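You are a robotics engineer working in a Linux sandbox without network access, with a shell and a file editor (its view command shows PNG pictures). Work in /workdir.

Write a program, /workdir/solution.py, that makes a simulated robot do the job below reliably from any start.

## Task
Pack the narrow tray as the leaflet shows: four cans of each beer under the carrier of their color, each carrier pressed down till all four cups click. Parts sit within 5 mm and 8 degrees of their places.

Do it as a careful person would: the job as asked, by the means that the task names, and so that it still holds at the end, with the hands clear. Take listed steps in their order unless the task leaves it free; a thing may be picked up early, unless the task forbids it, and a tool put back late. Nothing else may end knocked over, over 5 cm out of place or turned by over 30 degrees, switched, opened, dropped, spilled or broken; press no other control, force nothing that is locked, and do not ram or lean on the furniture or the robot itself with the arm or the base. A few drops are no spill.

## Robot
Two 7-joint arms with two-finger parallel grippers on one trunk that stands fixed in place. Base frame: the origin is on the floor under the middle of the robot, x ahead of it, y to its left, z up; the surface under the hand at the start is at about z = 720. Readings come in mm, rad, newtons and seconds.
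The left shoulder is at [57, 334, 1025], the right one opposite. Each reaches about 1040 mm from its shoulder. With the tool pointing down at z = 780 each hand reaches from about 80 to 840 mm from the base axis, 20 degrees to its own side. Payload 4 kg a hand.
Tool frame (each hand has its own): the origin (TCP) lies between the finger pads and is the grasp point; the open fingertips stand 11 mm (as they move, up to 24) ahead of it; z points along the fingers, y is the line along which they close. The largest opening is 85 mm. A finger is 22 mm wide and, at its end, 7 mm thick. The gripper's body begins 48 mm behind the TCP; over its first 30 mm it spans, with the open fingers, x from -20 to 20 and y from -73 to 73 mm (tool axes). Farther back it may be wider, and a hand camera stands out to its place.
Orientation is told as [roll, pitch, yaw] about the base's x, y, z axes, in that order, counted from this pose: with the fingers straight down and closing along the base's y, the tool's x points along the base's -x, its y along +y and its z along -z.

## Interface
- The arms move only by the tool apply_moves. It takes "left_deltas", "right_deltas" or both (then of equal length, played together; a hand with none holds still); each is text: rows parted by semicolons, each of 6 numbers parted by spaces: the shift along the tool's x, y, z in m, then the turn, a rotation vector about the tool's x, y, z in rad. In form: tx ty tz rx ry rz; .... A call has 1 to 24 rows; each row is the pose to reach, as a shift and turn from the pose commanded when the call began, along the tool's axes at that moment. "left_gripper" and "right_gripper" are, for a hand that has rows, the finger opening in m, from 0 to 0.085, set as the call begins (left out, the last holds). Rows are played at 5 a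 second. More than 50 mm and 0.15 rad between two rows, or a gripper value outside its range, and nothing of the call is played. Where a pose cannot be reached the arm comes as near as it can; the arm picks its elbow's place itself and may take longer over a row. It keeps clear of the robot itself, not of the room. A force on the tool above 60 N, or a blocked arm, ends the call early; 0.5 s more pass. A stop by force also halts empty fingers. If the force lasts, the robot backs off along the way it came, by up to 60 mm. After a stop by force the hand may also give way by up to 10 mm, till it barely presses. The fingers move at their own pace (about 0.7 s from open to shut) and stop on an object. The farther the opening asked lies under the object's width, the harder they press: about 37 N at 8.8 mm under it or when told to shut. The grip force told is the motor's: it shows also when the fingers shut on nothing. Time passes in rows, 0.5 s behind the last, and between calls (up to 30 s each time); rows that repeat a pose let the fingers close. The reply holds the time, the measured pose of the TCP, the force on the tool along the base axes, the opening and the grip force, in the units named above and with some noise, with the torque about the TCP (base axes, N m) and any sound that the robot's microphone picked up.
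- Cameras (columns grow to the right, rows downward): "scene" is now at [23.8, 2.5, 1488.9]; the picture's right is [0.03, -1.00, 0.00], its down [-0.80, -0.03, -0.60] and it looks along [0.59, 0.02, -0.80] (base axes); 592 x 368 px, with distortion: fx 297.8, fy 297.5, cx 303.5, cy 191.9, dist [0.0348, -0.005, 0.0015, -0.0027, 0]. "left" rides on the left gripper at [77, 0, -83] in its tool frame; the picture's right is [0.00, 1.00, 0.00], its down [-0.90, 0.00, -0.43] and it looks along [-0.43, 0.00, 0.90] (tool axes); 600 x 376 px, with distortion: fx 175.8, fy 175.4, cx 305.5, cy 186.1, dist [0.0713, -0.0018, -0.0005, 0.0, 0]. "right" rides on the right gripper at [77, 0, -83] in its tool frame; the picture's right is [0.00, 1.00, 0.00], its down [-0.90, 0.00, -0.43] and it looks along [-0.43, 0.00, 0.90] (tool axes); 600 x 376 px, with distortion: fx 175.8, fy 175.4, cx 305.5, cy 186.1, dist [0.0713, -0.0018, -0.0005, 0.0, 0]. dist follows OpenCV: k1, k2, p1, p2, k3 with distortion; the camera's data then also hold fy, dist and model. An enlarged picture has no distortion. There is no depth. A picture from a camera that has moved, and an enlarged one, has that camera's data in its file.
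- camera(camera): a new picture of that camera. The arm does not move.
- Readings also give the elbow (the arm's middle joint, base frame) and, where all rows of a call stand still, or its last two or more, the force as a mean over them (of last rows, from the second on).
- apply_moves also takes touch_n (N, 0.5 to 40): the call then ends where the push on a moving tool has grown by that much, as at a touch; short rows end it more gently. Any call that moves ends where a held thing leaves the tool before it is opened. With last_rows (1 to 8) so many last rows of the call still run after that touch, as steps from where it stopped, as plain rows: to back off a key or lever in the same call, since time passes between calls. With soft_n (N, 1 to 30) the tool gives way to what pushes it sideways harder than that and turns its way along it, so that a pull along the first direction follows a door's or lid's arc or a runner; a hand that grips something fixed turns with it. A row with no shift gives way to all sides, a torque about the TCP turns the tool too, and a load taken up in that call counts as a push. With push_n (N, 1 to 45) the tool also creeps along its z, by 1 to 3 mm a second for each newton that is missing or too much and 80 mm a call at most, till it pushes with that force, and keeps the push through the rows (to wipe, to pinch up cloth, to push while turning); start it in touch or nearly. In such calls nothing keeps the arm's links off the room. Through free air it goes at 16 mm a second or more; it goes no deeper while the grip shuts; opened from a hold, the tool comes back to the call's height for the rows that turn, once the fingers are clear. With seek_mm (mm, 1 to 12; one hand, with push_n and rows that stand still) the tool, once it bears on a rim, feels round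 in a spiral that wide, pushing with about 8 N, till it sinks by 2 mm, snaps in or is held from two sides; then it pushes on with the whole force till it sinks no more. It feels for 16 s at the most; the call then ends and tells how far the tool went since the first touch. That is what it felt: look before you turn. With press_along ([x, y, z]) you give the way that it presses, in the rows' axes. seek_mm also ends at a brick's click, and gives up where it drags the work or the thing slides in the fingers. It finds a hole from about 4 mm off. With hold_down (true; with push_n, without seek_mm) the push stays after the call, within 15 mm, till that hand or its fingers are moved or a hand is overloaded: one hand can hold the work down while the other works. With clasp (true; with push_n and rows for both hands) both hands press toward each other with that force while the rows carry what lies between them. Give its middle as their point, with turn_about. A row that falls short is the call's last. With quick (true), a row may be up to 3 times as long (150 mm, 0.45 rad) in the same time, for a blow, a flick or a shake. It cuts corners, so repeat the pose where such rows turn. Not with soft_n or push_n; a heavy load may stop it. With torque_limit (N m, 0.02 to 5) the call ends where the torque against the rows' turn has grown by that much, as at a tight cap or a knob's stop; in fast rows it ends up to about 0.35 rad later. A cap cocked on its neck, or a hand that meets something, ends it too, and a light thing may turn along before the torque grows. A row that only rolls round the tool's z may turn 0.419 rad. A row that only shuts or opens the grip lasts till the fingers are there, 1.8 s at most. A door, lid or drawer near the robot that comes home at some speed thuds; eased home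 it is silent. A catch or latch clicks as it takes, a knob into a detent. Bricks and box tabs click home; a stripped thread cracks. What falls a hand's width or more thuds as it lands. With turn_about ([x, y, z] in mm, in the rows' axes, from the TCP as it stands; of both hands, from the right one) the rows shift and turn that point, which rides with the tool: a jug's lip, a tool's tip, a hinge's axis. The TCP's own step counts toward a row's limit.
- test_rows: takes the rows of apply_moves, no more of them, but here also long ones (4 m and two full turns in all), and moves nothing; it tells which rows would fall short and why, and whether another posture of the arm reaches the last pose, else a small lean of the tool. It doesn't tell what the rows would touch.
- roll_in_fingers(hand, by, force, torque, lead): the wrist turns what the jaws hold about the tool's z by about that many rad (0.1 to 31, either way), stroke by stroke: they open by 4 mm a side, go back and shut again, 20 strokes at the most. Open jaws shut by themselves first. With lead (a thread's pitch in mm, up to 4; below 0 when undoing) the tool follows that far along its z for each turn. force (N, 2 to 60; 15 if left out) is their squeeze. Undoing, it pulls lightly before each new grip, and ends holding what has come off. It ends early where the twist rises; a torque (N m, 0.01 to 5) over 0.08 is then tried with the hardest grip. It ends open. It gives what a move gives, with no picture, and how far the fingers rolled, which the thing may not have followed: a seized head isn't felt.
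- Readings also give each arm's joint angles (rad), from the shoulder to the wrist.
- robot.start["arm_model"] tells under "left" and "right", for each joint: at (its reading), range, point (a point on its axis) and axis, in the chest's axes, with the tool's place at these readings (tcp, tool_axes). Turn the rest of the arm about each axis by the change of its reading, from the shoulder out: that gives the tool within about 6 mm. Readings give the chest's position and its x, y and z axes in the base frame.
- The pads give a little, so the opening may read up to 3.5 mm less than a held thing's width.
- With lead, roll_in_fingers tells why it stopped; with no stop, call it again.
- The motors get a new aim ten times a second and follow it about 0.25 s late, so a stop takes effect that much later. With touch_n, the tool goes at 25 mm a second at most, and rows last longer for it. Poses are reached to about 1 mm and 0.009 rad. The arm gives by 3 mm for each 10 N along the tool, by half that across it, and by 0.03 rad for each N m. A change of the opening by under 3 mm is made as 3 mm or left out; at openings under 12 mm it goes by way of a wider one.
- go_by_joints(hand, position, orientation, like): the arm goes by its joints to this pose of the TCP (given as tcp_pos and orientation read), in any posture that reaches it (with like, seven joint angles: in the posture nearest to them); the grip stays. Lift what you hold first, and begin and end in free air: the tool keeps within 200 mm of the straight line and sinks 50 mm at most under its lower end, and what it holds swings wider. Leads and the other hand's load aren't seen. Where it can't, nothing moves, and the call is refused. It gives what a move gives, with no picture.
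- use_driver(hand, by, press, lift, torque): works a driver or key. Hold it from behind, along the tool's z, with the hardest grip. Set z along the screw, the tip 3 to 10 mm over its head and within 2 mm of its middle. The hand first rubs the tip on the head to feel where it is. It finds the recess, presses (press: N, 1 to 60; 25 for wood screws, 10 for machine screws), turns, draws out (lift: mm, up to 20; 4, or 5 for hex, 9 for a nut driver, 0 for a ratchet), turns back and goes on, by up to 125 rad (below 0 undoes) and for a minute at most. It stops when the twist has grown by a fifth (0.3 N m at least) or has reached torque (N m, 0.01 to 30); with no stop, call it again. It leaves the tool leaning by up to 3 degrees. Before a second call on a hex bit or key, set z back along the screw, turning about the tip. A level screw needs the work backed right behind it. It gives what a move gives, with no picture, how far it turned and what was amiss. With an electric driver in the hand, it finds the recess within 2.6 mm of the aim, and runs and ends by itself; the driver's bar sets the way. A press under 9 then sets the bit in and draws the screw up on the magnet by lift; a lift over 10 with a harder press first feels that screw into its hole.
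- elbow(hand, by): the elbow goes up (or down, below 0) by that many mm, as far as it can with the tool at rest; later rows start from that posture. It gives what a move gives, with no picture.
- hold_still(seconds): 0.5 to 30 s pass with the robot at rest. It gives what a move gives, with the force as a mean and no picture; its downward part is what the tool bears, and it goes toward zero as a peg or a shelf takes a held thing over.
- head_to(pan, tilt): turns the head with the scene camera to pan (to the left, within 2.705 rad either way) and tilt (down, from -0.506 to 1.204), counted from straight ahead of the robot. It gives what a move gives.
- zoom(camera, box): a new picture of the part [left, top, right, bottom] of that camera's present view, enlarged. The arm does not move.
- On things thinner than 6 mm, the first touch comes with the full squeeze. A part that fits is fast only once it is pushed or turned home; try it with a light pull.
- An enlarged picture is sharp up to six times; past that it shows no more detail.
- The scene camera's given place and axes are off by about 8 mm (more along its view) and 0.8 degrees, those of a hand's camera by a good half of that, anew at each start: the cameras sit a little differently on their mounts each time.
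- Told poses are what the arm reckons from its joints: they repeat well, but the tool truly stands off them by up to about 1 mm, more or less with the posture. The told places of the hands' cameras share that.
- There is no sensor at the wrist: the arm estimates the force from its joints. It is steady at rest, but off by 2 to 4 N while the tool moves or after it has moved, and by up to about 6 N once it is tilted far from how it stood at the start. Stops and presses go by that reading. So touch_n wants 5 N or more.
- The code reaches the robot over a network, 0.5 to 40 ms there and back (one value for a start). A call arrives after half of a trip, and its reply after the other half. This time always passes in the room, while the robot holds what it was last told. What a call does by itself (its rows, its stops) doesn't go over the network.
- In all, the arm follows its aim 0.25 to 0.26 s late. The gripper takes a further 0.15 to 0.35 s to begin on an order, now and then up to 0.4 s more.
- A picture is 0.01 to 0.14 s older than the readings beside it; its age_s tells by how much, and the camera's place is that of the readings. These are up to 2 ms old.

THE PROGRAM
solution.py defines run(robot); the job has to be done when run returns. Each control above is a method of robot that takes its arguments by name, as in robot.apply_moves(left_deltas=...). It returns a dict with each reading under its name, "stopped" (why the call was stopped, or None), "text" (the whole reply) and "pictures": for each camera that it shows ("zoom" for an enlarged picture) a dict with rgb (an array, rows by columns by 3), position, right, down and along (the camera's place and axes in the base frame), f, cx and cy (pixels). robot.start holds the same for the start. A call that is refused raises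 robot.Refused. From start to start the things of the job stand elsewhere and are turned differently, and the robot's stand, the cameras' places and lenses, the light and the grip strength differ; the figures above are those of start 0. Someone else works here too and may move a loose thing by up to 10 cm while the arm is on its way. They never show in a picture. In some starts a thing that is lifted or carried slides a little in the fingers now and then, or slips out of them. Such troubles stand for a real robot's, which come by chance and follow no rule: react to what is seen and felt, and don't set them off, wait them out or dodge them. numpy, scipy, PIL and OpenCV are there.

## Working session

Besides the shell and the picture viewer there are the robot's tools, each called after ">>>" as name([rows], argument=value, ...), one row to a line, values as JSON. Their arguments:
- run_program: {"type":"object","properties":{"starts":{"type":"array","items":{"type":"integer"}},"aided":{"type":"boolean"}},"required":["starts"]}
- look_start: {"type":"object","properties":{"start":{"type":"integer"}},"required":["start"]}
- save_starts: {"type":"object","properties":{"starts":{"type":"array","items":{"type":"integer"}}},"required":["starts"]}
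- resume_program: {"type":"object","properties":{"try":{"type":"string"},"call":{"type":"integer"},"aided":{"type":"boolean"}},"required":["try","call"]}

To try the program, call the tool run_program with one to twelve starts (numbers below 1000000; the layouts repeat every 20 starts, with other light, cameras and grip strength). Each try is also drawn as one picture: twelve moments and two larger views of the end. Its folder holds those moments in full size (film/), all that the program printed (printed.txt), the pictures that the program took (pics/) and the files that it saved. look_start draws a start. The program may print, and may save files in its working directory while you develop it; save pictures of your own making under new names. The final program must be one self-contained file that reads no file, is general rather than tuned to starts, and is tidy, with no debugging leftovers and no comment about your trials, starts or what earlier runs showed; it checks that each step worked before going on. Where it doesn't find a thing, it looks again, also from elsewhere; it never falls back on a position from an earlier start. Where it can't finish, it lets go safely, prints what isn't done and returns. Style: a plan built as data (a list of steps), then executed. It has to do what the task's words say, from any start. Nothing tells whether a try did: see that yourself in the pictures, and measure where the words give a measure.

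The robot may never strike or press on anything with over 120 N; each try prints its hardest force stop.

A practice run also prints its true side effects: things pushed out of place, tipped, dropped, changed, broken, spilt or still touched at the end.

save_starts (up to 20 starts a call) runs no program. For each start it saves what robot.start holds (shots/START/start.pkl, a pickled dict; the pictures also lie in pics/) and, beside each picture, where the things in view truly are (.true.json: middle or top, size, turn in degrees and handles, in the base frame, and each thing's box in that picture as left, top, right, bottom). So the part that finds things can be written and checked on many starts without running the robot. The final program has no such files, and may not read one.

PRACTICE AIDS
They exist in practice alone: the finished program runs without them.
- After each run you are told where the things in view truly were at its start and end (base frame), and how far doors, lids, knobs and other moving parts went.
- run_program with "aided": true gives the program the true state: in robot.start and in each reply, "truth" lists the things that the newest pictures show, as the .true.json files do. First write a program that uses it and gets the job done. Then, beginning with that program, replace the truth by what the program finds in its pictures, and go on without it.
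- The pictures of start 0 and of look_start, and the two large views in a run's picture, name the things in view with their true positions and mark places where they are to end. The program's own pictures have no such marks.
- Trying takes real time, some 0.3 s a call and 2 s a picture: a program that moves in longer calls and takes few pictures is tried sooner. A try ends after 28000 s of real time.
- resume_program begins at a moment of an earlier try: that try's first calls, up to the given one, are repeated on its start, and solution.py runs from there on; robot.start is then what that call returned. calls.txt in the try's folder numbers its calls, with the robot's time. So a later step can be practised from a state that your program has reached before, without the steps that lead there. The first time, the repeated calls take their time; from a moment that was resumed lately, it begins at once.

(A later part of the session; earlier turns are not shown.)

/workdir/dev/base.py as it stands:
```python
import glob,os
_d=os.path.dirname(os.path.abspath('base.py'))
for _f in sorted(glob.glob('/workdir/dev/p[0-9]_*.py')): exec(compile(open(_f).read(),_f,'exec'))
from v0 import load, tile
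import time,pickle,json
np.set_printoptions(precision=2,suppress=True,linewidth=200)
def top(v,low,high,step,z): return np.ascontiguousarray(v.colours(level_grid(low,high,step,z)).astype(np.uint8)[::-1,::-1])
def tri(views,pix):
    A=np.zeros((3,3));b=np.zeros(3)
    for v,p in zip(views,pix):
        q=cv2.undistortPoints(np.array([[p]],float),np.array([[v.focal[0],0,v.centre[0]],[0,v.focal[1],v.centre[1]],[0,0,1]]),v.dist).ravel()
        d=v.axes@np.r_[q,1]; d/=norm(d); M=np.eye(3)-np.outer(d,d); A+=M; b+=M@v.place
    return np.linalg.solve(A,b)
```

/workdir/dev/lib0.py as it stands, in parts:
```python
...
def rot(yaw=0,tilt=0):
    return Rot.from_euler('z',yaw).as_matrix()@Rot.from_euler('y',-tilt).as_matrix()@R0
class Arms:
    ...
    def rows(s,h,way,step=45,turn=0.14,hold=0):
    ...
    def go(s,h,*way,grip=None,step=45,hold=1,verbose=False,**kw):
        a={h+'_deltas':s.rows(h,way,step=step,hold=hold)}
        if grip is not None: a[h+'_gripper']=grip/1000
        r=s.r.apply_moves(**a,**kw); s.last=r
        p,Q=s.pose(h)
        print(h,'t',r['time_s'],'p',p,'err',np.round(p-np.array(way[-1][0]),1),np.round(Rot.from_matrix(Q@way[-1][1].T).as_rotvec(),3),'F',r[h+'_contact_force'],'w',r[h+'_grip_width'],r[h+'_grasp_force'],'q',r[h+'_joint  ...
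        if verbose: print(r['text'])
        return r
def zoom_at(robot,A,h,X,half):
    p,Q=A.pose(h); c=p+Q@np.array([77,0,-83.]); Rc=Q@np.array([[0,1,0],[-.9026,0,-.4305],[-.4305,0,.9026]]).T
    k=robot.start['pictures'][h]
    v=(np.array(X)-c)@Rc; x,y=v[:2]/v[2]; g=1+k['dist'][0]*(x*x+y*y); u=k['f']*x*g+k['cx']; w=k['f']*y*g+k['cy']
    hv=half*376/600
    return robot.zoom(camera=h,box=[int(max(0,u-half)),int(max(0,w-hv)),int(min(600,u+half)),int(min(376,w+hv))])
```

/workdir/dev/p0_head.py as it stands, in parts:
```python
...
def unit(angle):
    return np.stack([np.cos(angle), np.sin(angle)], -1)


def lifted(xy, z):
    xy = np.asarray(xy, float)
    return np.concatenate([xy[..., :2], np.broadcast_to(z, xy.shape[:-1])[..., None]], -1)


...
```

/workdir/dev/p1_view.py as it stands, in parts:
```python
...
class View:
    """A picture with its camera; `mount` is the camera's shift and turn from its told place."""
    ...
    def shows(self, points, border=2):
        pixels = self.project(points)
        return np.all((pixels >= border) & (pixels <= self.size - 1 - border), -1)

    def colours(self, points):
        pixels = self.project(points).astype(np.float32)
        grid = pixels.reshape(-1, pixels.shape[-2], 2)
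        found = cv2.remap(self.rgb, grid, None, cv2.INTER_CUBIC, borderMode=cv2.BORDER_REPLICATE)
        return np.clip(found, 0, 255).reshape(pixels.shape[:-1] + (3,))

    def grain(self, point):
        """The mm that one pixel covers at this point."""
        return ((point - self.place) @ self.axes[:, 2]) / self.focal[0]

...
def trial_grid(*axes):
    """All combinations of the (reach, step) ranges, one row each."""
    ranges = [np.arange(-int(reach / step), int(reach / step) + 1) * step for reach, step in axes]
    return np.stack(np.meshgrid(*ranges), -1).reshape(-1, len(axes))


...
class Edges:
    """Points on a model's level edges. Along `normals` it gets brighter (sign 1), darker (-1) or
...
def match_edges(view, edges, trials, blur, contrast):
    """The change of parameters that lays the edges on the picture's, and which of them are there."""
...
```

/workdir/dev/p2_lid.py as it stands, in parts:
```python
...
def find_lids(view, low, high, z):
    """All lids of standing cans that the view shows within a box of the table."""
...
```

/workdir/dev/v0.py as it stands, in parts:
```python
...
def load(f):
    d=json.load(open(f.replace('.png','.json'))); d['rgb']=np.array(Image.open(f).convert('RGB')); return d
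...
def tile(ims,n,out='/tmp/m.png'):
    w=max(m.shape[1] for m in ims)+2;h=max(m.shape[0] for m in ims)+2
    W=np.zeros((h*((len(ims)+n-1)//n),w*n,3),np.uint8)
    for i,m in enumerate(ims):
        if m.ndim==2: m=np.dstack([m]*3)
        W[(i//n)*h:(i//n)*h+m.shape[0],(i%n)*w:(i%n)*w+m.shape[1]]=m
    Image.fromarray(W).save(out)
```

View /tmp/m.png

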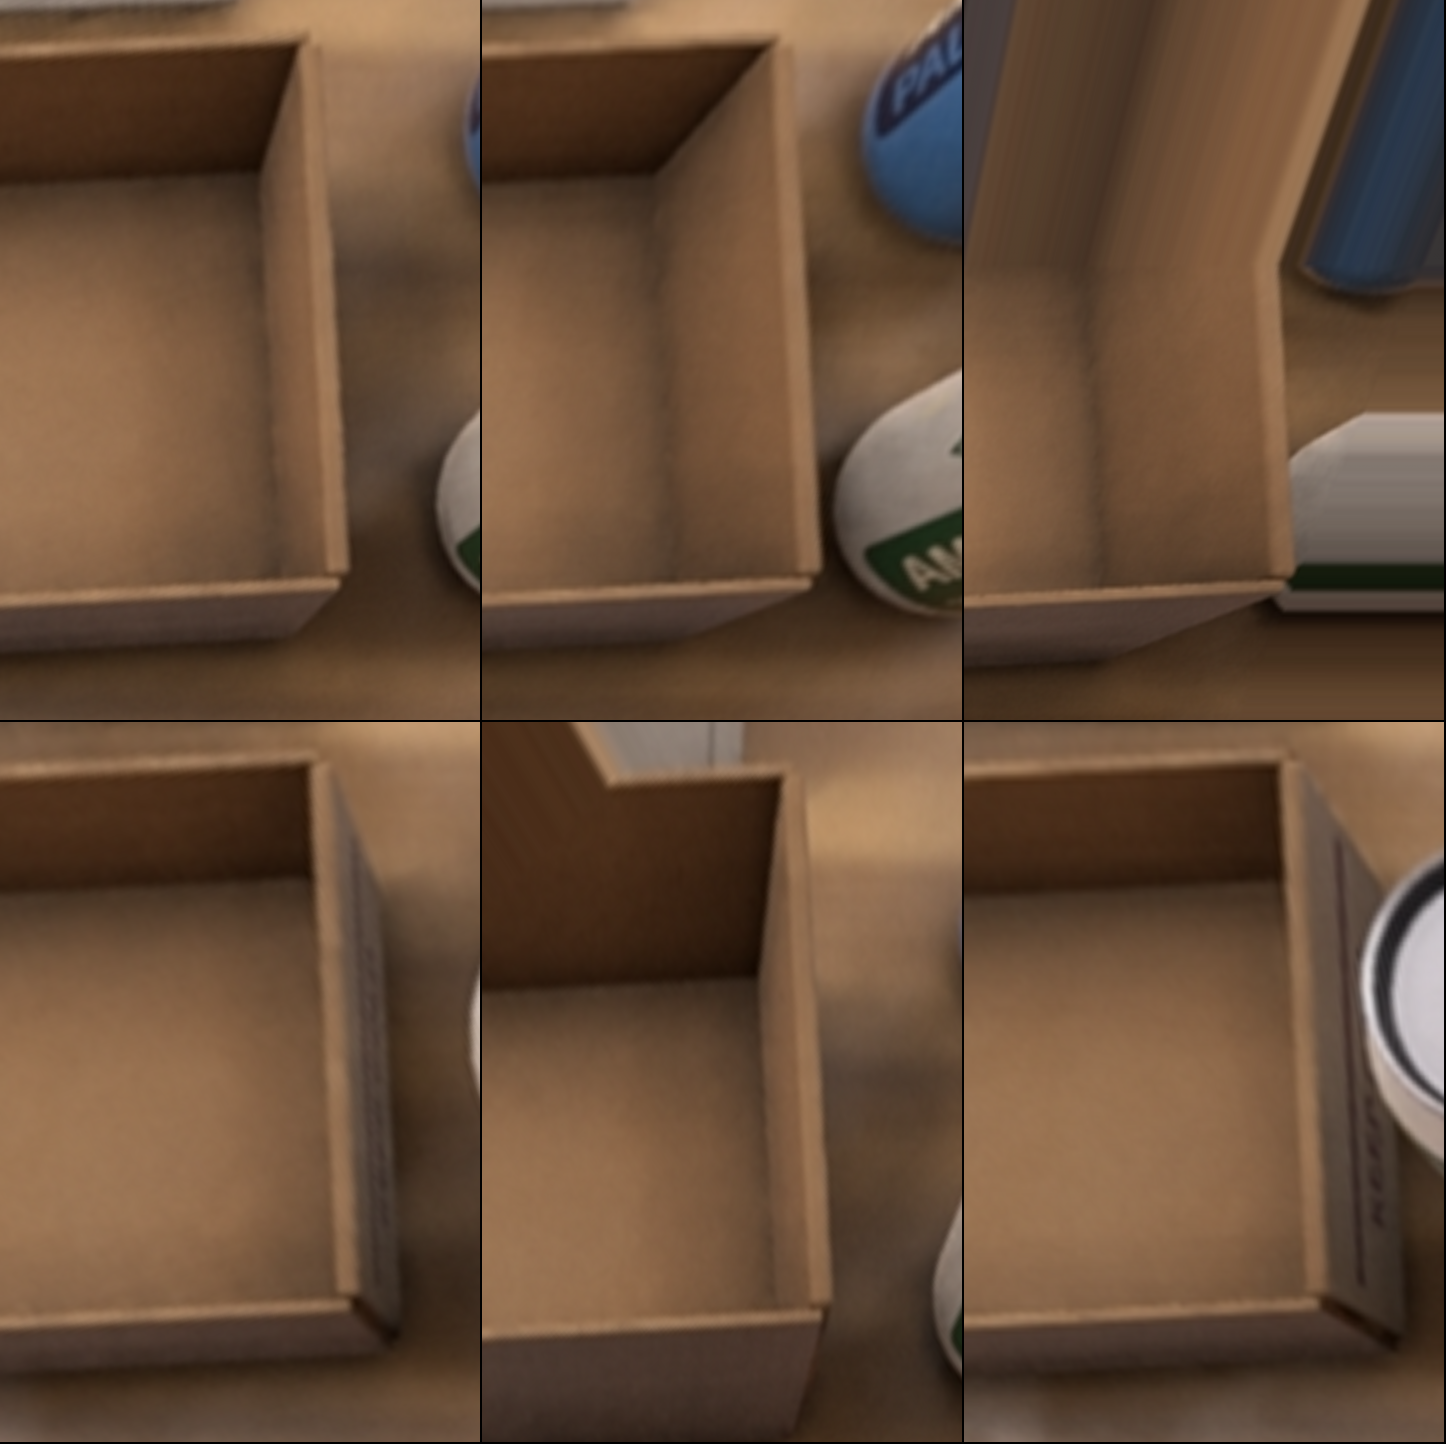

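```bash
cd /workdir/dev; cat > t5.py <<'E'
exec(open('base.py').read())
M=pickle.load(open('mount0.pkl','rb')); P='../runs/004_start0/pics/'
vs=[(n,View(load(P+n+'.png'),M['right'])) for n in ['030_zoom','034_zoom','037_zoom','027_zoom','043_zoom','010_zoom','047_zoom']]+[(n,View(load(P+n+'.png'),M['left'])) for n in ['070_zoom','074_zoom','077_zoom','067_zoom','083_zoom','050_zoom']]
c=np.array([575.,-3]); yaw=math.radians(-2.3); ex=unit(yaw); ey=unit(yaw+math.pi/2)
z=783
for i,(n_,half,t,tr) in enumerate(((ex,69,ey,(-120,-80)),(-ex,69,ey,(-120,-80)),(ey,206,ex,(-30,10)),(-ey,206,ex,(-30,10)))):
  print('side',i)
  for n,v in vs:
    o=np.arange(-12,14,0.05); s=np.linspace(*tr,30)
    pts=lifted(c+n_*(half+o)[None,:,None]+t*s[:,None,None],z)
    if v.shows(pts).all():
        p=v.colours(pts).mean((0,2)); g=ndimage.gaussian_filter1d(p,8,order=1)*20; m=pts.mean((0,1))
        print(n,'slope %.2f'%((m-v.place)[:2]@n_/(v.place[2]-z)),'grain %.2f'%v.grain(m),'up %.2f (%.1f) down %.2f (%.1f)'%(half+o[g.argmax()],g.max(),half+o[g.argmin()],g.min()))
E
python3 t5.py
```

```text
side 0
030_zoom slope 0.67 grain 1.05 up 79.40 (19.1) down 82.40 (-5.5)
034_zoom slope 0.70 grain 1.06 up 79.45 (21.3) down 82.40 (-6.0)
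027_zoom slope 0.55 grain 1.25 up 79.65 (17.6) down 82.70 (-0.3)
010_zoom slope 0.55 grain 1.19 up 80.10 (21.6) down 75.45 (-0.8)
047_zoom slope 0.69 grain 1.37 up 79.05 (19.0) down 82.40 (-10.2)
074_zoom slope 0.67 grain 1.05 up 81.00 (14.2) down 72.75 (-0.3)
side 1
030_zoom slope -0.19 grain 0.88 up 73.40 (4.9) down 58.60 (-15.8)
034_zoom slope -0.22 grain 0.88 up 73.95 (4.7) down 58.95 (-15.2)
037_zoom slope -0.32 grain 0.61 up 76.55 (4.4) down 58.10 (-13.0)
027_zoom slope -0.14 grain 1.08 up 72.15 (4.2) down 58.65 (-15.7)
043_zoom slope -0.57 grain 0.94 up 73.85 (1.2) down 60.50 (-15.4)
010_zoom slope -0.14 grain 1.01 up 71.50 (4.3) down 58.05 (-15.6)
047_zoom slope -0.31 grain 1.18 up 80.90 (5.7) down 58.80 (-14.6)
070_zoom slope -0.20 grain 0.96 up 67.55 (2.5) down 57.70 (-9.7)
074_zoom slope -0.19 grain 0.87 up 70.00 (3.5) down 57.85 (-12.8)
077_zoom slope -0.29 grain 0.59 up 73.50 (4.2) down 58.15 (-11.6)
side 2
034_zoom slope 0.72 grain 0.97 up 209.55 (19.3) down 215.25 (-23.3)
070_zoom slope 0.30 grain 0.92 up 212.40 (17.7) down 218.40 (-13.2)
074_zoom slope 0.72 grain 0.96 up 210.40 (14.8) down 216.55 (-16.2)
067_zoom slope -0.18 grain 1.12 up 214.05 (22.1) down 194.75 (-2.3)
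083_zoom slope 0.24 grain 0.90 up 213.25 (17.6) down 218.35 (-16.5)
050_zoom slope -0.38 grain 1.10 up 214.85 (16.5) down 202.55 (-2.5)
side 3
030_zoom slope 0.27 grain 0.90 up 194.55 (2.9) down 198.30 (-14.5)
034_zoom slope 0.70 grain 0.96 up 202.75 (6.9) down 197.60 (-13.5)
027_zoom slope -0.21 grain 1.10 up 195.55 (7.5) down 200.75 (-9.7)
043_zoom slope 0.17 grain 0.90 up 194.60 (3.3) down 197.75 (-12.7)
010_zoom slope -0.40 grain 1.08 up 196.20 (6.6) down 201.40 (-10.8)
047_zoom slope -0.53 grain 1.26 up 214.50 (7.1) down 201.40 (-10.2)
070_zoom slope 1.12 grain 1.07 up 199.90 (1.4) down 215.60 (-0.3)
074_zoom slope 0.70 grain 0.94 up 201.90 (7.3) down 196.35 (-11.6)
```

```bash
cd /workdir/dev; cat > t6.py <<'E'
exec(open('base.py').read())
M=pickle.load(open('mount0.pkl','rb')); P='../runs/004_start0/pics/'
vs=[(n,View(load(P+n+'.png'),M['right'])) for n in ['030_zoom','034_zoom','037_zoom','040_zoom','043_zoom','027_zoom','020_zoom','../../005_start0/pics/005_zoom']]+[(n,View(load(P+n+'.png'),M['left'])) for n in ['080_zoom','083_zoom']]
def circ(v,c,r,sign,s=4):
    c=np.array(c,float); w=unit(np.linspace(0,6.283,90,endpoint=False))
    for tr in (trial_grid((s,.5),(s,.5),(1,.5)),np.zeros((1,3))):
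        pts=lifted(c[:2]+w*r,c[2]); ch,f=match_edges(v,Edges(pts,w,np.full(90,sign),np.c_[w,np.ones(90)],v.shows(pts)),tr,max(.4,.9*v.grain(c)),0.02)
        c[:2]+=ch[:2]; r+=ch[2]
    return c,r,f.mean()
for n,v in vs:
  for g in ([390,-4,770],[390,-155,770]):
    c,r,f=circ(v,g,13.5,1,7); c2,r2,f2=circ(v,c,18,-1,1)
    if f>.5: print(n[-8:],'slope',(c-v.place)[:2]/(v.place[2]-770),'h %.0f'%(v.place[2]-770),c[:2],'%.2f %.2f'%(r,f),c2[:2],'%.2f %.2f'%(r2,f2))
v=vs[3][1]
a=top(v,(315,-80),(465,70),0.2,751); b=top(vs[4][1],(315,-230),(465,-80),0.2,751)
# leaflet panel
v=View(load('../runs/005_start0/pics/045_zoom.png'),M['right'])
u,w=np.meshgrid(np.arange(-25,-175,-0.1),np.arange(110,30,-0.1))
sl=math.atan(0.58); pts=np.stack([700.44-0.04*u+w*math.sin(sl),u,720+w*math.cos(sl)],-1)
L=v.colours(pts).astype(np.uint8); pickle.dump(L,open('/tmp/L.pkl','wb'))
W=np.vstack([np.hstack([a,b]),L[100:,:1500]]); cv2.imwrite('/tmp/m.png',W[...,::-1])
E
python3 t6.py
```

```text
(no output)
```

View /tmp/m.png

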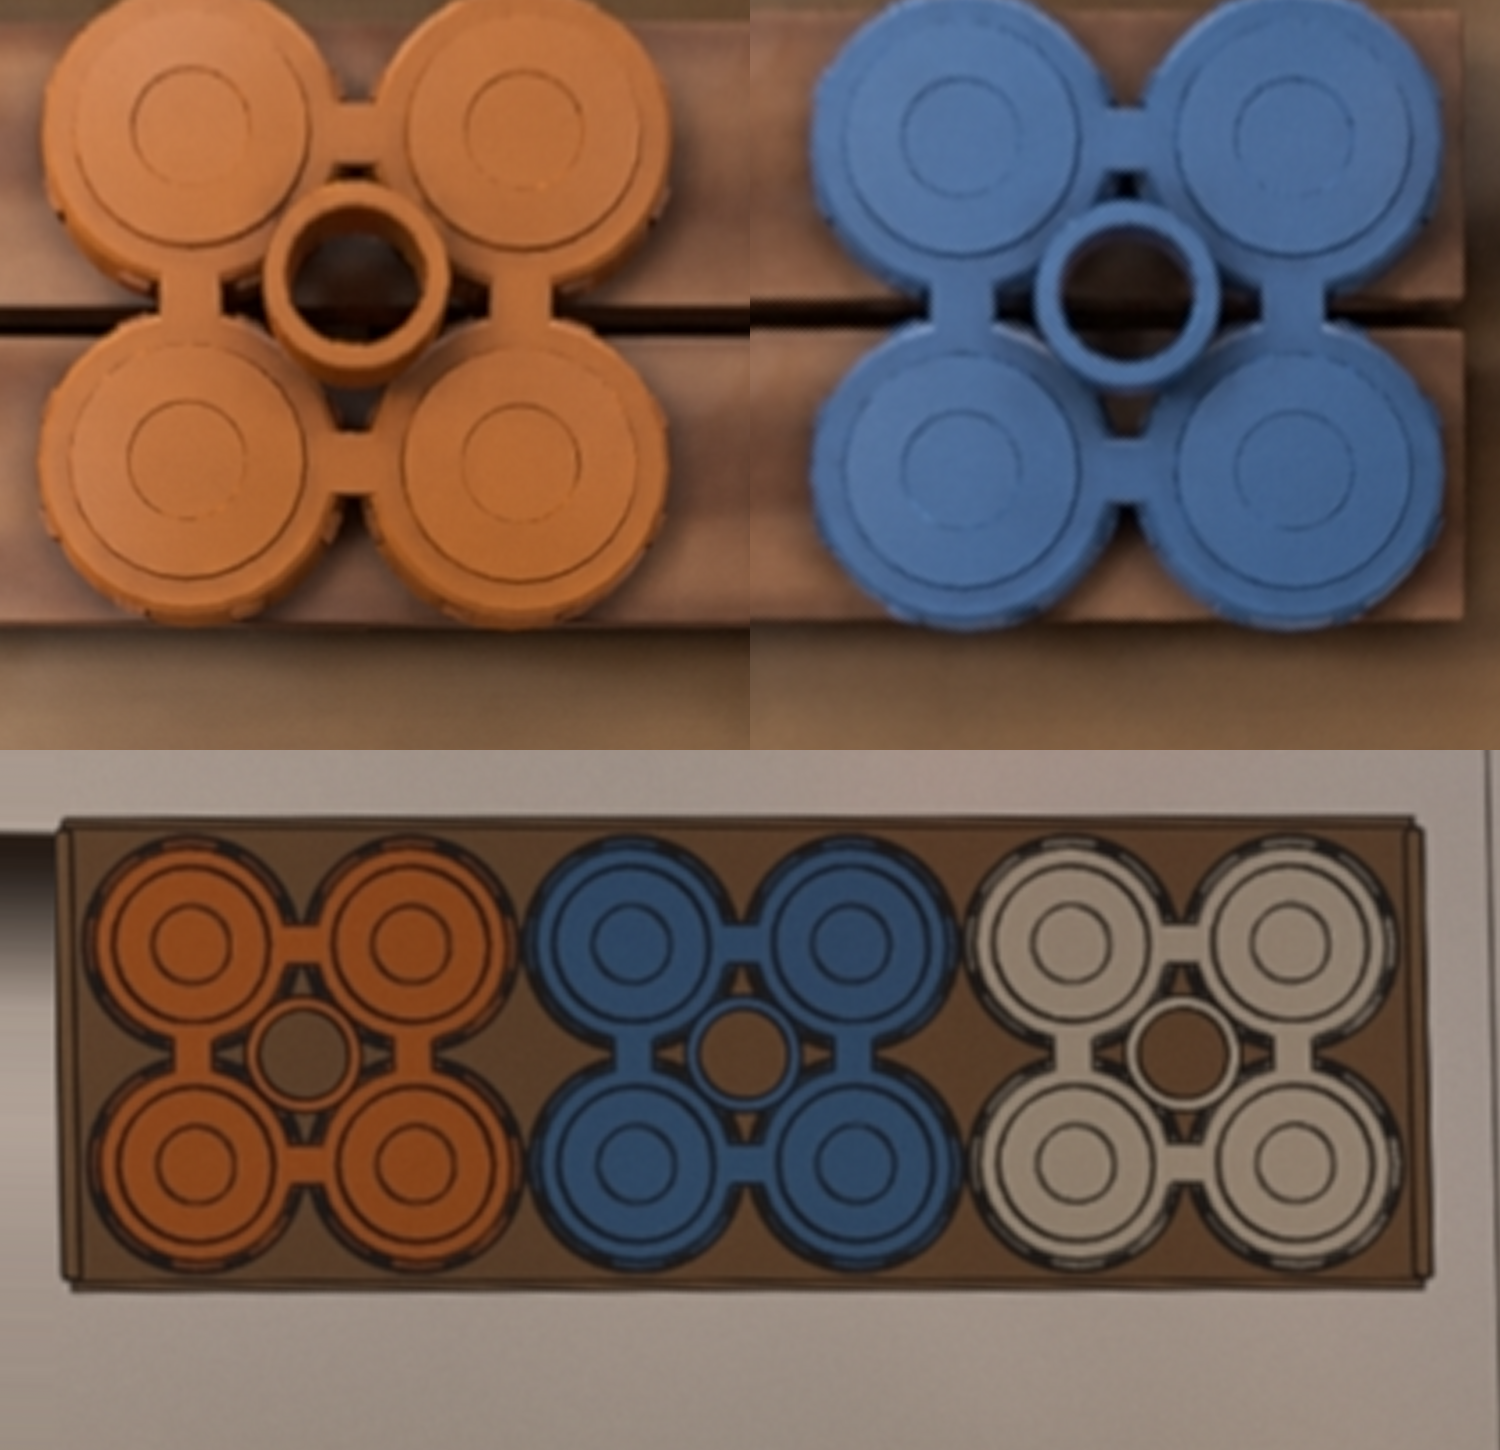

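```bash
cd /workdir/dev; cat > e3.py <<'E'
def run(robot):
    A=Arms(robot); d=math.radians; h='left'
    r=robot.head_to(pan=0,tilt=0.95); print(r['head pan, tilt'], list(r['pictures']))
    A.go('right',([400,-500,1100],rot(d(-25))))
    r=robot.test_rows(left_deltas=A.rows(h,[([520,200,1040],rot()),([620,-167,1040],rot(d(-45)))],step=400,turn=2)); print(r)
    r=robot.test_rows(left_deltas=A.rows(h,[([520,200,1040],rot()),([620,-167,1040],rot(d(-45),d(20)))],step=400,turn=2)); print(r)
    r=robot.test_rows(left_deltas=A.rows(h,[([520,400,1040],rot(d(-120)))],step=400,turn=1)); print(r)
    A.go(h,([500,200,1100],rot()))
    Q=rot(0,d(45))
    A.go(h,([560,50,1100],Q),grip=74)
    robot.zoom(camera='scene',box=[190,40,360,200])
    A.go(h,([560,50,1100],Q@Rot.from_euler('z',d(-90)).as_matrix()))
    robot.zoom(camera='scene',box=[190,40,360,200])
    A.go(h,([500,200,1100],rot()))
    A.go(h,([400,500,1100],rot(d(25))))
    robot.camera(camera='scene')
E
cat lib0.py e3.py > ../solution.py; cat > t7.py <<'E'
exec(open('base.py').read())
for i in range(8):
    d=pickle.load(open(f'../shots/{i}/start.pkl','rb'))
    print(i,d['chest position'],d['head pan, tilt'],d['left_tcp_pos'],d['left_orientation'],d['right_tcp_pos'],d['right_orientation'],'\n  ',d['left_joint angles'],d['right_joint angles'])
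    for c in ('scene','left','right'):
        v=View(d['pictures'][c]); L=find_lids(v,(250,-650),(900,650),877)
        print('   ',c,v.size,'f',v.focal[0],' '.join('%s(%.0f %.0f %.2f)'%(l.colour[0],*l.centre[:2],l.scale) for l in sorted(L,key=lambda l:l.centre[1])))
E
python3 t7.py
```

```text
0 [-0.1, -0.1, 1024.8] [0.031, 0.934] [549.1, 304.0, 986.4] [0.0, 0.0, 0.002] [429.8, -162.8, 1073.3] [0.0, 0.0, 0.0] 
   [-0.59, 0.85, -1.351, 1.401, 0.826, 1.52, 2.429] [-0.14, 0.316, -0.777, 1.487, 0.222, 1.428, 2.499]
    scene [592 368] f 297.8 w(676 -427 0.99) o(520 -421 1.01) b(410 -399 1.02) w(553 -289 0.99) o(415 -287 1.03) o(530 280 1.00) w(635 294 0.97) b(398 305 1.05) b(576 429 1.05) w(391 440 1.05)
    left [600 376] f 175.8 o(524 283 1.03) w(633 299 1.01) b(571 437 1.01)
    right [600 376] f 175.8 o(535 -407 1.04) b(424 -387 1.02) b(679 -283 1.02) o(427 -277 1.03) w(566 -275 0.99)
1 [0.1, -0.1, 1024.8] [0.054, 1.016] [498.0, 218.0, 1049.4] [0.0, 0.0, 0.002] [440.3, -132.3, 1057.9] [0.0, 0.0, 0.002] 
   [-0.445, 0.656, -1.297, 1.393, 0.628, 1.548, 2.339] [0.002, 0.367, -0.689, 1.457, 0.234, 1.401, 2.443]
    scene [592 368] f 281.6 b(317 -417 1.01) w(534 -398 0.99) o(426 -386 0.99) o(326 -285 0.97) w(506 -282 0.99) b(327 292 0.97) w(535 302 1.00) o(632 304 1.01) w(280 415 0.98) b(517 422 0.97)
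    left [600 376] f 175.8 o(420 301 1.00) w(534 310 0.99) b(515 433 1.00)
    right [600 376] f 175.8 w(542 -410 1.07) o(427 -398 1.06) o(322 -292 1.04) w(511 -287 1.06) b(641 -270 0.99)
2 [0.0, -0.1, 1024.9] [-0.18, 0.831] [428.2, 167.5, 1056.2] [0.0, 0.0, 0.0] [494.3, -226.5, 1010.2] [0.0, -0.001, 0.0] 
   [-0.03, 0.283, -0.59, 1.545, 0.159, 1.363, 2.567] [-0.428, 0.585, -1.1, 1.508, 0.525, 1.37, 2.431]
    scene [592 368] f 261.3 o(581 -486 0.99) b(424 -438 0.99) w(571 -341 1.00) o(469 -339 0.99) o(585 228 0.97) b(462 239 1.00) b(608 369 1.02) w(483 374 1.01)
    left [600 376] f 175.8 b(728 -307 0.98) w(402 165 0.96) o(574 242 0.95) w(751 243 0.95) b(455 252 0.97) b(596 381 0.97) w(474 383 0.98)
    right [600 376] f 175.8 o(580 -478 1.01) b(421 -434 1.02) o(464 -332 1.01) w(567 -330 1.01) b(735 -327 0.99)
3 [-0.0, -0.1, 1024.7] [0.127, 1.018] [507.2, 369.1, 974.2] [0.0, 0.0, 0.0] [457.3, -49.0, 979.3] [0.0, 0.0, 0.0] 
   [-0.824, 0.845, -1.442, 1.573, 0.84, 1.473, 2.48] [0.403, 0.501, -0.333, 1.447, 0.168, 1.222, 2.386]
    scene [592 368] f 253.4 w(538 -312 1.01) b(310 -288 0.98) o(434 -278 1.00) w(431 -180 0.99) b(572 -178 1.01) o(431 375 1.01) b(332 402 1.00) w(364 508 1.02) o(582 523 1.06) b(466 536 0.99)
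    left [600 376] f 175.8 o(421 371 1.02) w(616 420 1.02) o(577 525 1.00) b(456 537 1.02)
    right [600 376] f 175.8 w(537 -325 1.06) o(428 -289 1.03) w(423 -186 1.05)
4 [0.0, -0.1, 1024.6] [-0.126, 0.956] [442.0, 123.9, 1052.0] [0.0, 0.0, -0.002] [544.6, -374.3, 979.2] [0.0, -0.002, 0.0] 
   [0.07, 0.368, -0.614, 1.456, 0.213, 1.384, 2.452] [0.579, 0.71, 1.23, 1.484, -0.672, 1.419, -2.468]
    scene [592 368] f 257.4 o(517 -489 1.01) w(531 -367 1.00) b(641 -361 0.94) b(389 210 1.01) o(518 213 0.97) b(623 339 1.05) w(435 370 1.02)
    left [600 376] f 175.8 b(639 -349 1.00) w(671 188 0.93) b(395 203 1.00) o(521 205 0.96) w(440 359 0.99)
    right [600 376] f 175.8 o(527 -495 1.03) o(422 -381 1.03) w(541 -370 1.02) b(651 -364 1.02)
5 [-0.2, -0.0, 1024.9] [-0.045, 1.063] [428.1, 167.0, 1058.2] [0.0, 0.0, 0.0] [474.0, -266.1, 1019.1] [0.0, 0.0, 0.0] 
   [-0.094, 0.298, -0.686, 1.536, 0.19, 1.375, 2.534] [-0.618, 0.583, -1.26, 1.576, 0.56, 1.396, 2.447]
    scene [592 368] f 266.0 b(331 -453 1.06) w(608 -447 1.03) o(476 -430 1.04) o(372 -329 1.03) b(623 -314 0.98) w(508 -313 1.00) w(590 258 1.02) o(482 264 0.98) b(368 275 1.00) w(404 408 1.01) b(512 413 1.03)
    left [600 376] f 175.8 b(611 -314 1.03) w(577 248 0.99) o(469 252 1.00) b(356 262 1.01) w(391 394 1.01) b(499 400 1.00)
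    right [600 376] f 175.8 o(476 -435 1.00) o(371 -335 0.99) b(620 -319 0.97) w(506 -318 0.99)
6 [-0.0, 0.0, 1024.7] [-0.063, 0.974] [483.7, 246.7, 1032.1] [-0.001, 0.002, 0.0] [521.1, -244.5, 1004.0] [0.0, 0.0, 0.0] 
   [-0.464, 0.496, -1.03, 1.504, 0.426, 1.384, 2.55] [-0.37, 0.579, -0.93, 1.445, 0.468, 1.349, 2.557]
    scene [592 368] f 275.0 w(643 -419 0.99) w(739 -418 0.88) b(368 -417 0.97) o(472 -416 0.95) o(374 -318 0.97) b(589 -312 0.99) w(478 -291 0.95) b(375 253 1.01) o(478 254 0.99) w(577 283 1.00) w(369 392 1.01) b(565 395 1.00)
    left [600 376] f 175.8 o(684 240 0.96) b(378 248 0.98) o(481 248 0.96) w(578 275 0.97) b(567 385 0.98) w(373 386 0.99)
    right [600 376] f 175.8 w(647 -430 0.98) o(475 -425 0.99) b(593 -323 0.98) w(481 -300 0.98)
7 [-0.1, 0.0, 1024.9] [0.086, 1.044] [510.6, 400.8, 982.3] [0.0, 0.0, 0.002] [437.6, -142.1, 1046.3] [0.0, -0.002, 0.002] 
   [0.389, 0.487, 0.838, 1.578, -0.375, 1.246, -2.632] [-0.031, 0.356, -0.695, 1.511, 0.23, 1.358, 2.461]
    scene [592 368] f 276.3 o(433 -345 1.00) b(298 -339 1.01) w(577 -321 0.99) o(344 -211 0.98) b(530 -205 1.01) o(435 352 0.96) w(547 366 0.99) b(334 374 1.00) b(448 473 0.99) w(814 478 1.05) o(548 495 1.00) w(284 501 1.00)
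    left [600 376] f 175.8 o(423 324 1.00) w(535 336 0.98) b(437 443 1.00) o(536 463 0.99)
    right [600 376] f 175.8 o(424 -363 1.01) w(570 -340 1.00) w(424 -227 1.01) o(335 -225 1.00) b(524 -223 1.01)
```

>>> run_program(starts=[0], aided=true)

```text
start 0: the program ran to its end; ended at 16 s after 13 calls; force stops 0; side effects: none; picture: runs/006_start0/film.png
truly, at the start (base frame, mm): 
truly, at the end (base frame, mm): 
[0.002, 0.948] []
right t 3.5 p [ 400.  -500.1 1099.8] err [ 0.  -0.1 -0.2] [0.003 0.001 0.   ] F [-1.0, -0.7, 0.2] w 85.1 0.1 q [-0.913, 0.201, -0.555, 1.492, 0.105, 1.478, 3.061] None []
{'stopped': None, 'text': 'left hand would fall short: row 2 (row 2: joint 4 at its end (1 is at the shoulder); short by 110.0 mm and 0.227 rad; no clear posture reaches the last pose from here; it does with the tool turned by [-0.367, -0.367, 0.0] rad about the base axes)', 'left hand would fall short': 'row 2 (row 2: joint 4 at its end (1 is at the shoulder); short by 110.0 mm and 0.227 rad; no clear posture reaches the last pose from here; it does with the tool turned by [-0.367, -0.367, 0.0] rad about the base axes)', 'truth': [], 'pictures': {}}
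{'stopped': None, 'text': 'every row is in reach', 'every row is in reach': '', 'truth': [], 'pictures': {}}
{'stopped': None, 'text': 'left hand would fall short: row 2, 3 (row 2: joint 6, 7 at its end (1 is at the shoulder); short by 29.0 mm and 0.524 rad; another posture of the arm reaches the last pose)', 'left hand would fall short': 'row 2, 3 (row 2: joint 6, 7 at its end (1 is at the shoulder); short by 29.0 mm and 0.524 rad; another posture of the arm reaches the last pose)', 'truth': [], 'pictures': {}}
left t 5.1 p [ 499.4  200.3 1100.3] err [-0.6  0.3  0.3] [ 0.    -0.002  0.002] F [-1.1, -1.6, 0.4] w 85.1 0.0 q [-0.375, 0.672, -1.382, 1.229, 0.668, 1.724, 2.304] None []
left t 7.0 p [ 559.5   49.7 1099.4] err [-0.5 -0.3 -0.6] [ 0.001  0.003 -0.004] F [-0.2, -1.4, -2.0] w 74.3 0.1 q [0.002, 0.476, -1.15, 1.665, 1.269, 1.143, 1.613] None []
left t 10.1 p [ 560.1   50.6 1100.6] err [0.1 0.6 0.6] [-0.     0.001  0.   ] F [-0.7, -2.0, -0.1] w 74.3 0.1 q [0.089, 0.4, -0.97, 1.667, 1.176, 1.042, 0.084] None []
left t 13.5 p [ 500.1  199.9 1099.2] err [ 0.1 -0.1 -0.8] [-0.003 -0.007 -0.   ] F [0.9, -1.2, -1.0] w 74.3 0.0 q [-0.389, 0.766, -1.557, 1.236, 0.796, 1.794, 2.206] None []
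left t 16.0 p [ 398.7  499.4 1100.6] err [-1.3 -0.6  0.6] [0.001 0.006 0.001] F [-0.2, -0.1, 0.6] w 74.3 0.0 q [-1.33, 0.747, -1.792, 1.478, 0.745, 1.796, 2.363] None []
```

```bash
cd /workdir/dev; ls ../runs/006_start0/pics/*.png | xargs -n1 basename | tr '\n' ' '; cat > t8.py <<'E'
exec(open('base.py').read()); exec(open('lib0.py').read())
fs=sorted(glob.glob('../runs/006_start0/pics/*zoom.png')); Q=rot(0,math.radians(45)); ims=[]
for f,Q,ax in ((fs[0],Q,1),(fs[1],Q@Rot.from_euler('z',-math.pi/2).as_matrix(),0)):
    v=View(load(f)); a,z=np.meshgrid(np.arange(-110,110,.3),np.arange(-150,40,.3))
    pts=np.array([560,50,1100])+a[...,None]*Q[:,ax]+z[...,None]*Q[:,2]
    im=(255*(v.colours(pts)/255)**0.55).astype(np.uint8)
    for k in range(-100,110,20): im[::4,int((k+110)/.3)]=(255,0,0) if k==0 else (0,255,0)
    for k in range(-140,40,20): im[int((k+150)/.3),::4]=(255,0,0) if k==0 else (0,255,0)
    ims.append(im)
ims.append(load(glob.glob('../runs/006_start0/pics/01*scene.png')[0])['rgb'])
tile(ims,2)
E
python3 t8.py
```

```text
000_left.png 000_right.png 000_scene.png 009_zoom.png 012_zoom.png 016_scene.png 
```

View /tmp/m.png

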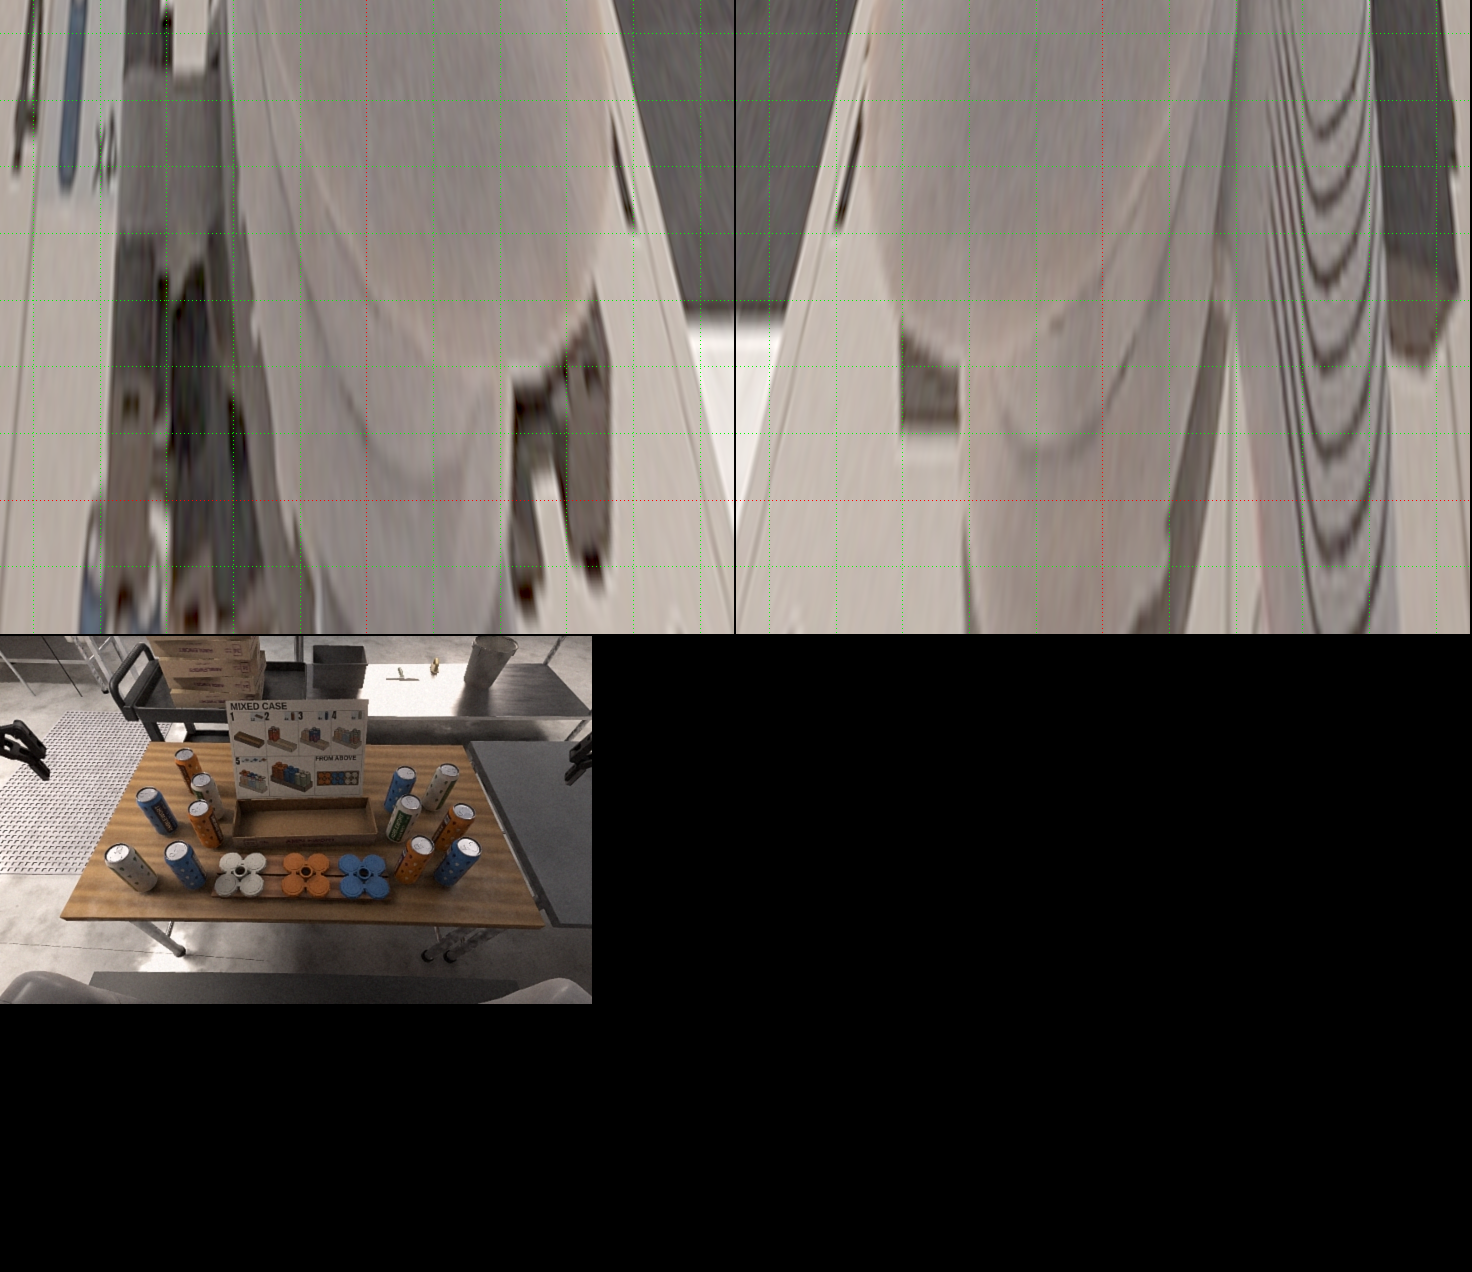

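```bash
cd /workdir/dev; cat > e3.py <<'E'
def run(robot):
    A=Arms(robot); d=math.radians
    A.go('left',([580,200,1060],rot(d(45))),grip=74)
    A.go('right',([420,-100,1100],rot(d(30),d(45))))
    A.go('right',([430,0,1150],rot(d(45),d(45))))
    zoom_at(robot,A,'right',[580,200,1100],100)
    A.go('left',([580,200,1060],rot(d(135))))
    zoom_at(robot,A,'right',[580,200,1100],100)
    A.go('right',([420,-100,1100],rot(d(30),d(45))))
    print(robot.go_by_joints(hand='left',position=[400,500,1100],orientation=[0,0,0.44],like=[-1.0,0.4,-1.0,1.5,0.4,1.5,2.2])['text'])
    print(robot.go_by_joints(hand='right',position=[400,-500,1100],orientation=[0,0,-0.44],like=[-1.2,0.4,-1.2,1.5,0.4,1.5,2.6])['text'])
E
cat lib0.py e3.py > ../solution.py
```

```text
(no output)
```

>>> run_program(starts=[0], aided=true)

```text
start 0: the program ran to its end; ended at 26 s after 9 calls; force stops 0; side effects: none; picture: runs/007_start0/film.png
truly, at the start (base frame, mm): 
truly, at the end (base frame, mm): 
left t 1.9 p [ 579.2  199.4 1060.1] err [-0.8 -0.6  0.1] [-0.001  0.004  0.004] F [-0.4, -0.6, -0.5] w 74.3 0.0 q [-0.208, 0.764, -1.101, 1.028, 0.665, 1.679, 1.682] None []
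right t 4.3 p [ 419.6  -99.9 1100.2] err [-0.4  0.1  0.2] [-0.004  0.004 -0.   ] F [1.4, -0.4, 0.8] w 85.1 0.1 q [0.424, -0.194, -0.148, 2.145, 0.031, 0.408, 3.061] None []
right t 6.3 p [ 4.301e+02 -3.000e-01  1.150e+03] err [ 0.1 -0.3  0. ] [ 0.007 -0.001 -0.004] F [0.0, -1.4, 1.0] w 85.1 0.0 q [1.627, -0.14, 0.84, 1.908, 0.147, 0.538, 3.079] None []
left t 9.4 p [ 580.4  200.3 1059.8] err [ 0.4  0.3 -0.2] [ 0.  0. -0.] F [-1.1, -2.4, -1.5] w 74.3 0.0 q [-0.11, 0.661, -0.77, 1.037, 0.442, 1.593, 0.253] None []
right t 10.8 p [ 420.1 -100.5 1100.6] err [ 0.1 -0.5  0.6] [-0.001 -0.007  0.005] F [0.3, -0.5, 0.8] w 85.1 0.0 q [1.241, -0.25, 0.487, 2.171, 0.593, 0.469, 2.517] None []
time_s: 18.3
left_tcp_pos: [400.0, 500.1, 1099.6]
left_orientation: [-0.002, -0.002, 0.445]
left_contact_force: [-1.6, 0.4, 1.7]
left_ft_torque: [-0.08, -0.19, -0.01]
left_grip_width: 74.3
left_grasp_force: 0.0
left_joint angles: [-1.382, 0.511, -1.487, 1.484, 0.51, 1.606, 2.623]
left_elbow: [86.9, 528.9, 1395.1]
right_tcp_pos: [420.2, -100.1, 1100.5]
right_orientation: [-0.009, -0.789, 0.534]
right_contact_force: [0.5, -0.9, 1.5]
right_ft_torque: [-0.03, 0.11, 0.04]
right_grip_width: 85.1
right_grasp_force: 0.0
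right_joint angles: [1.243, -0.248, 0.487, 2.169, 0.592, 0.471, 2.519]
right_elbow: [33.0, -427.2, 1433.0]
chest position: [-0.1, -0.1, 1024.8]
chest axes: [[1.0, 0.0, 0.0], [0.0, 1.0, 0.0], [0.0, 0.0, 1.0]]
head pan, tilt: [0.031, 0.934]
time_s: 25.6
left_tcp_pos: [400.1, 500.0, 1099.5]
left_orientation: [-0.002, -0.002, 0.445]
left_contact_force: [-0.6, -2.2, -0.7]
left_ft_torque: [0.23, 0.06, -0.02]
left_grip_width: 74.3
left_grasp_force: 0.0
left_joint angles: [-1.381, 0.511, -1.487, 1.482, 0.51, 1.606, 2.623]
left_elbow: [86.9, 528.9, 1395.1]
right_tcp_pos: [400.0, -500.1, 1099.9]
right_orientation: [-0.002, -0.004, -0.438]
right_contact_force: [0.8, 0.7, 0.7]
right_ft_torque: [-0.09, 0.0, -0.1]
right_grip_width: 85.1
right_grasp_force: 0.1
right_joint angles: [-1.368, 0.445, -1.381, 1.484, 0.438, 1.566, 2.709]
right_elbow: [85.1, -504.1, 1407.1]
chest position: [-0.1, -0.1, 1024.8]
chest axes: [[1.0, 0.0, 0.0], [0.0, 1.0, 0.0], [0.0, 0.0, 1.0]]
head pan, tilt: [0.031, 0.934]
```

```bash
cd /workdir/dev; cat > t8.py <<'E'
exec(open('base.py').read()); exec(open('lib0.py').read())
M=pickle.load(open('mount0.pkl','rb'))
fs=sorted(glob.glob('../runs/007_start0/pics/*zoom.png')); ims=[]
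for f,Q,ax in ((fs[0],rot(math.pi/4),1),(fs[1],rot(3*math.pi/4),0)):
    v=View(load(f),M['right']); a,z=np.meshgrid(np.arange(-110,110,.3),np.arange(-150,40,.3))
    pts=np.array([580,200,1060])+a[...,None]*Q[:,ax]+z[...,None]*Q[:,2]
    im=(255*(v.colours(pts)/255)**0.55).astype(np.uint8)
    for k in range(-100,110,20): im[::4,int((k+110)/.3)]=(255,0,0) if k==0 else (0,255,0)
    for k in range(-140,40,20): im[int((k+150)/.3),::4]=(255,0,0) if k==0 else (0,255,0)
    ims.append(im); print((v.place-[580,200,1060])@Q)
tile(ims,2)
E
python3 t8.py
```

```text
[355.41 -34.98 -87.63]
[ 34.91 355.47 -87.63]
```

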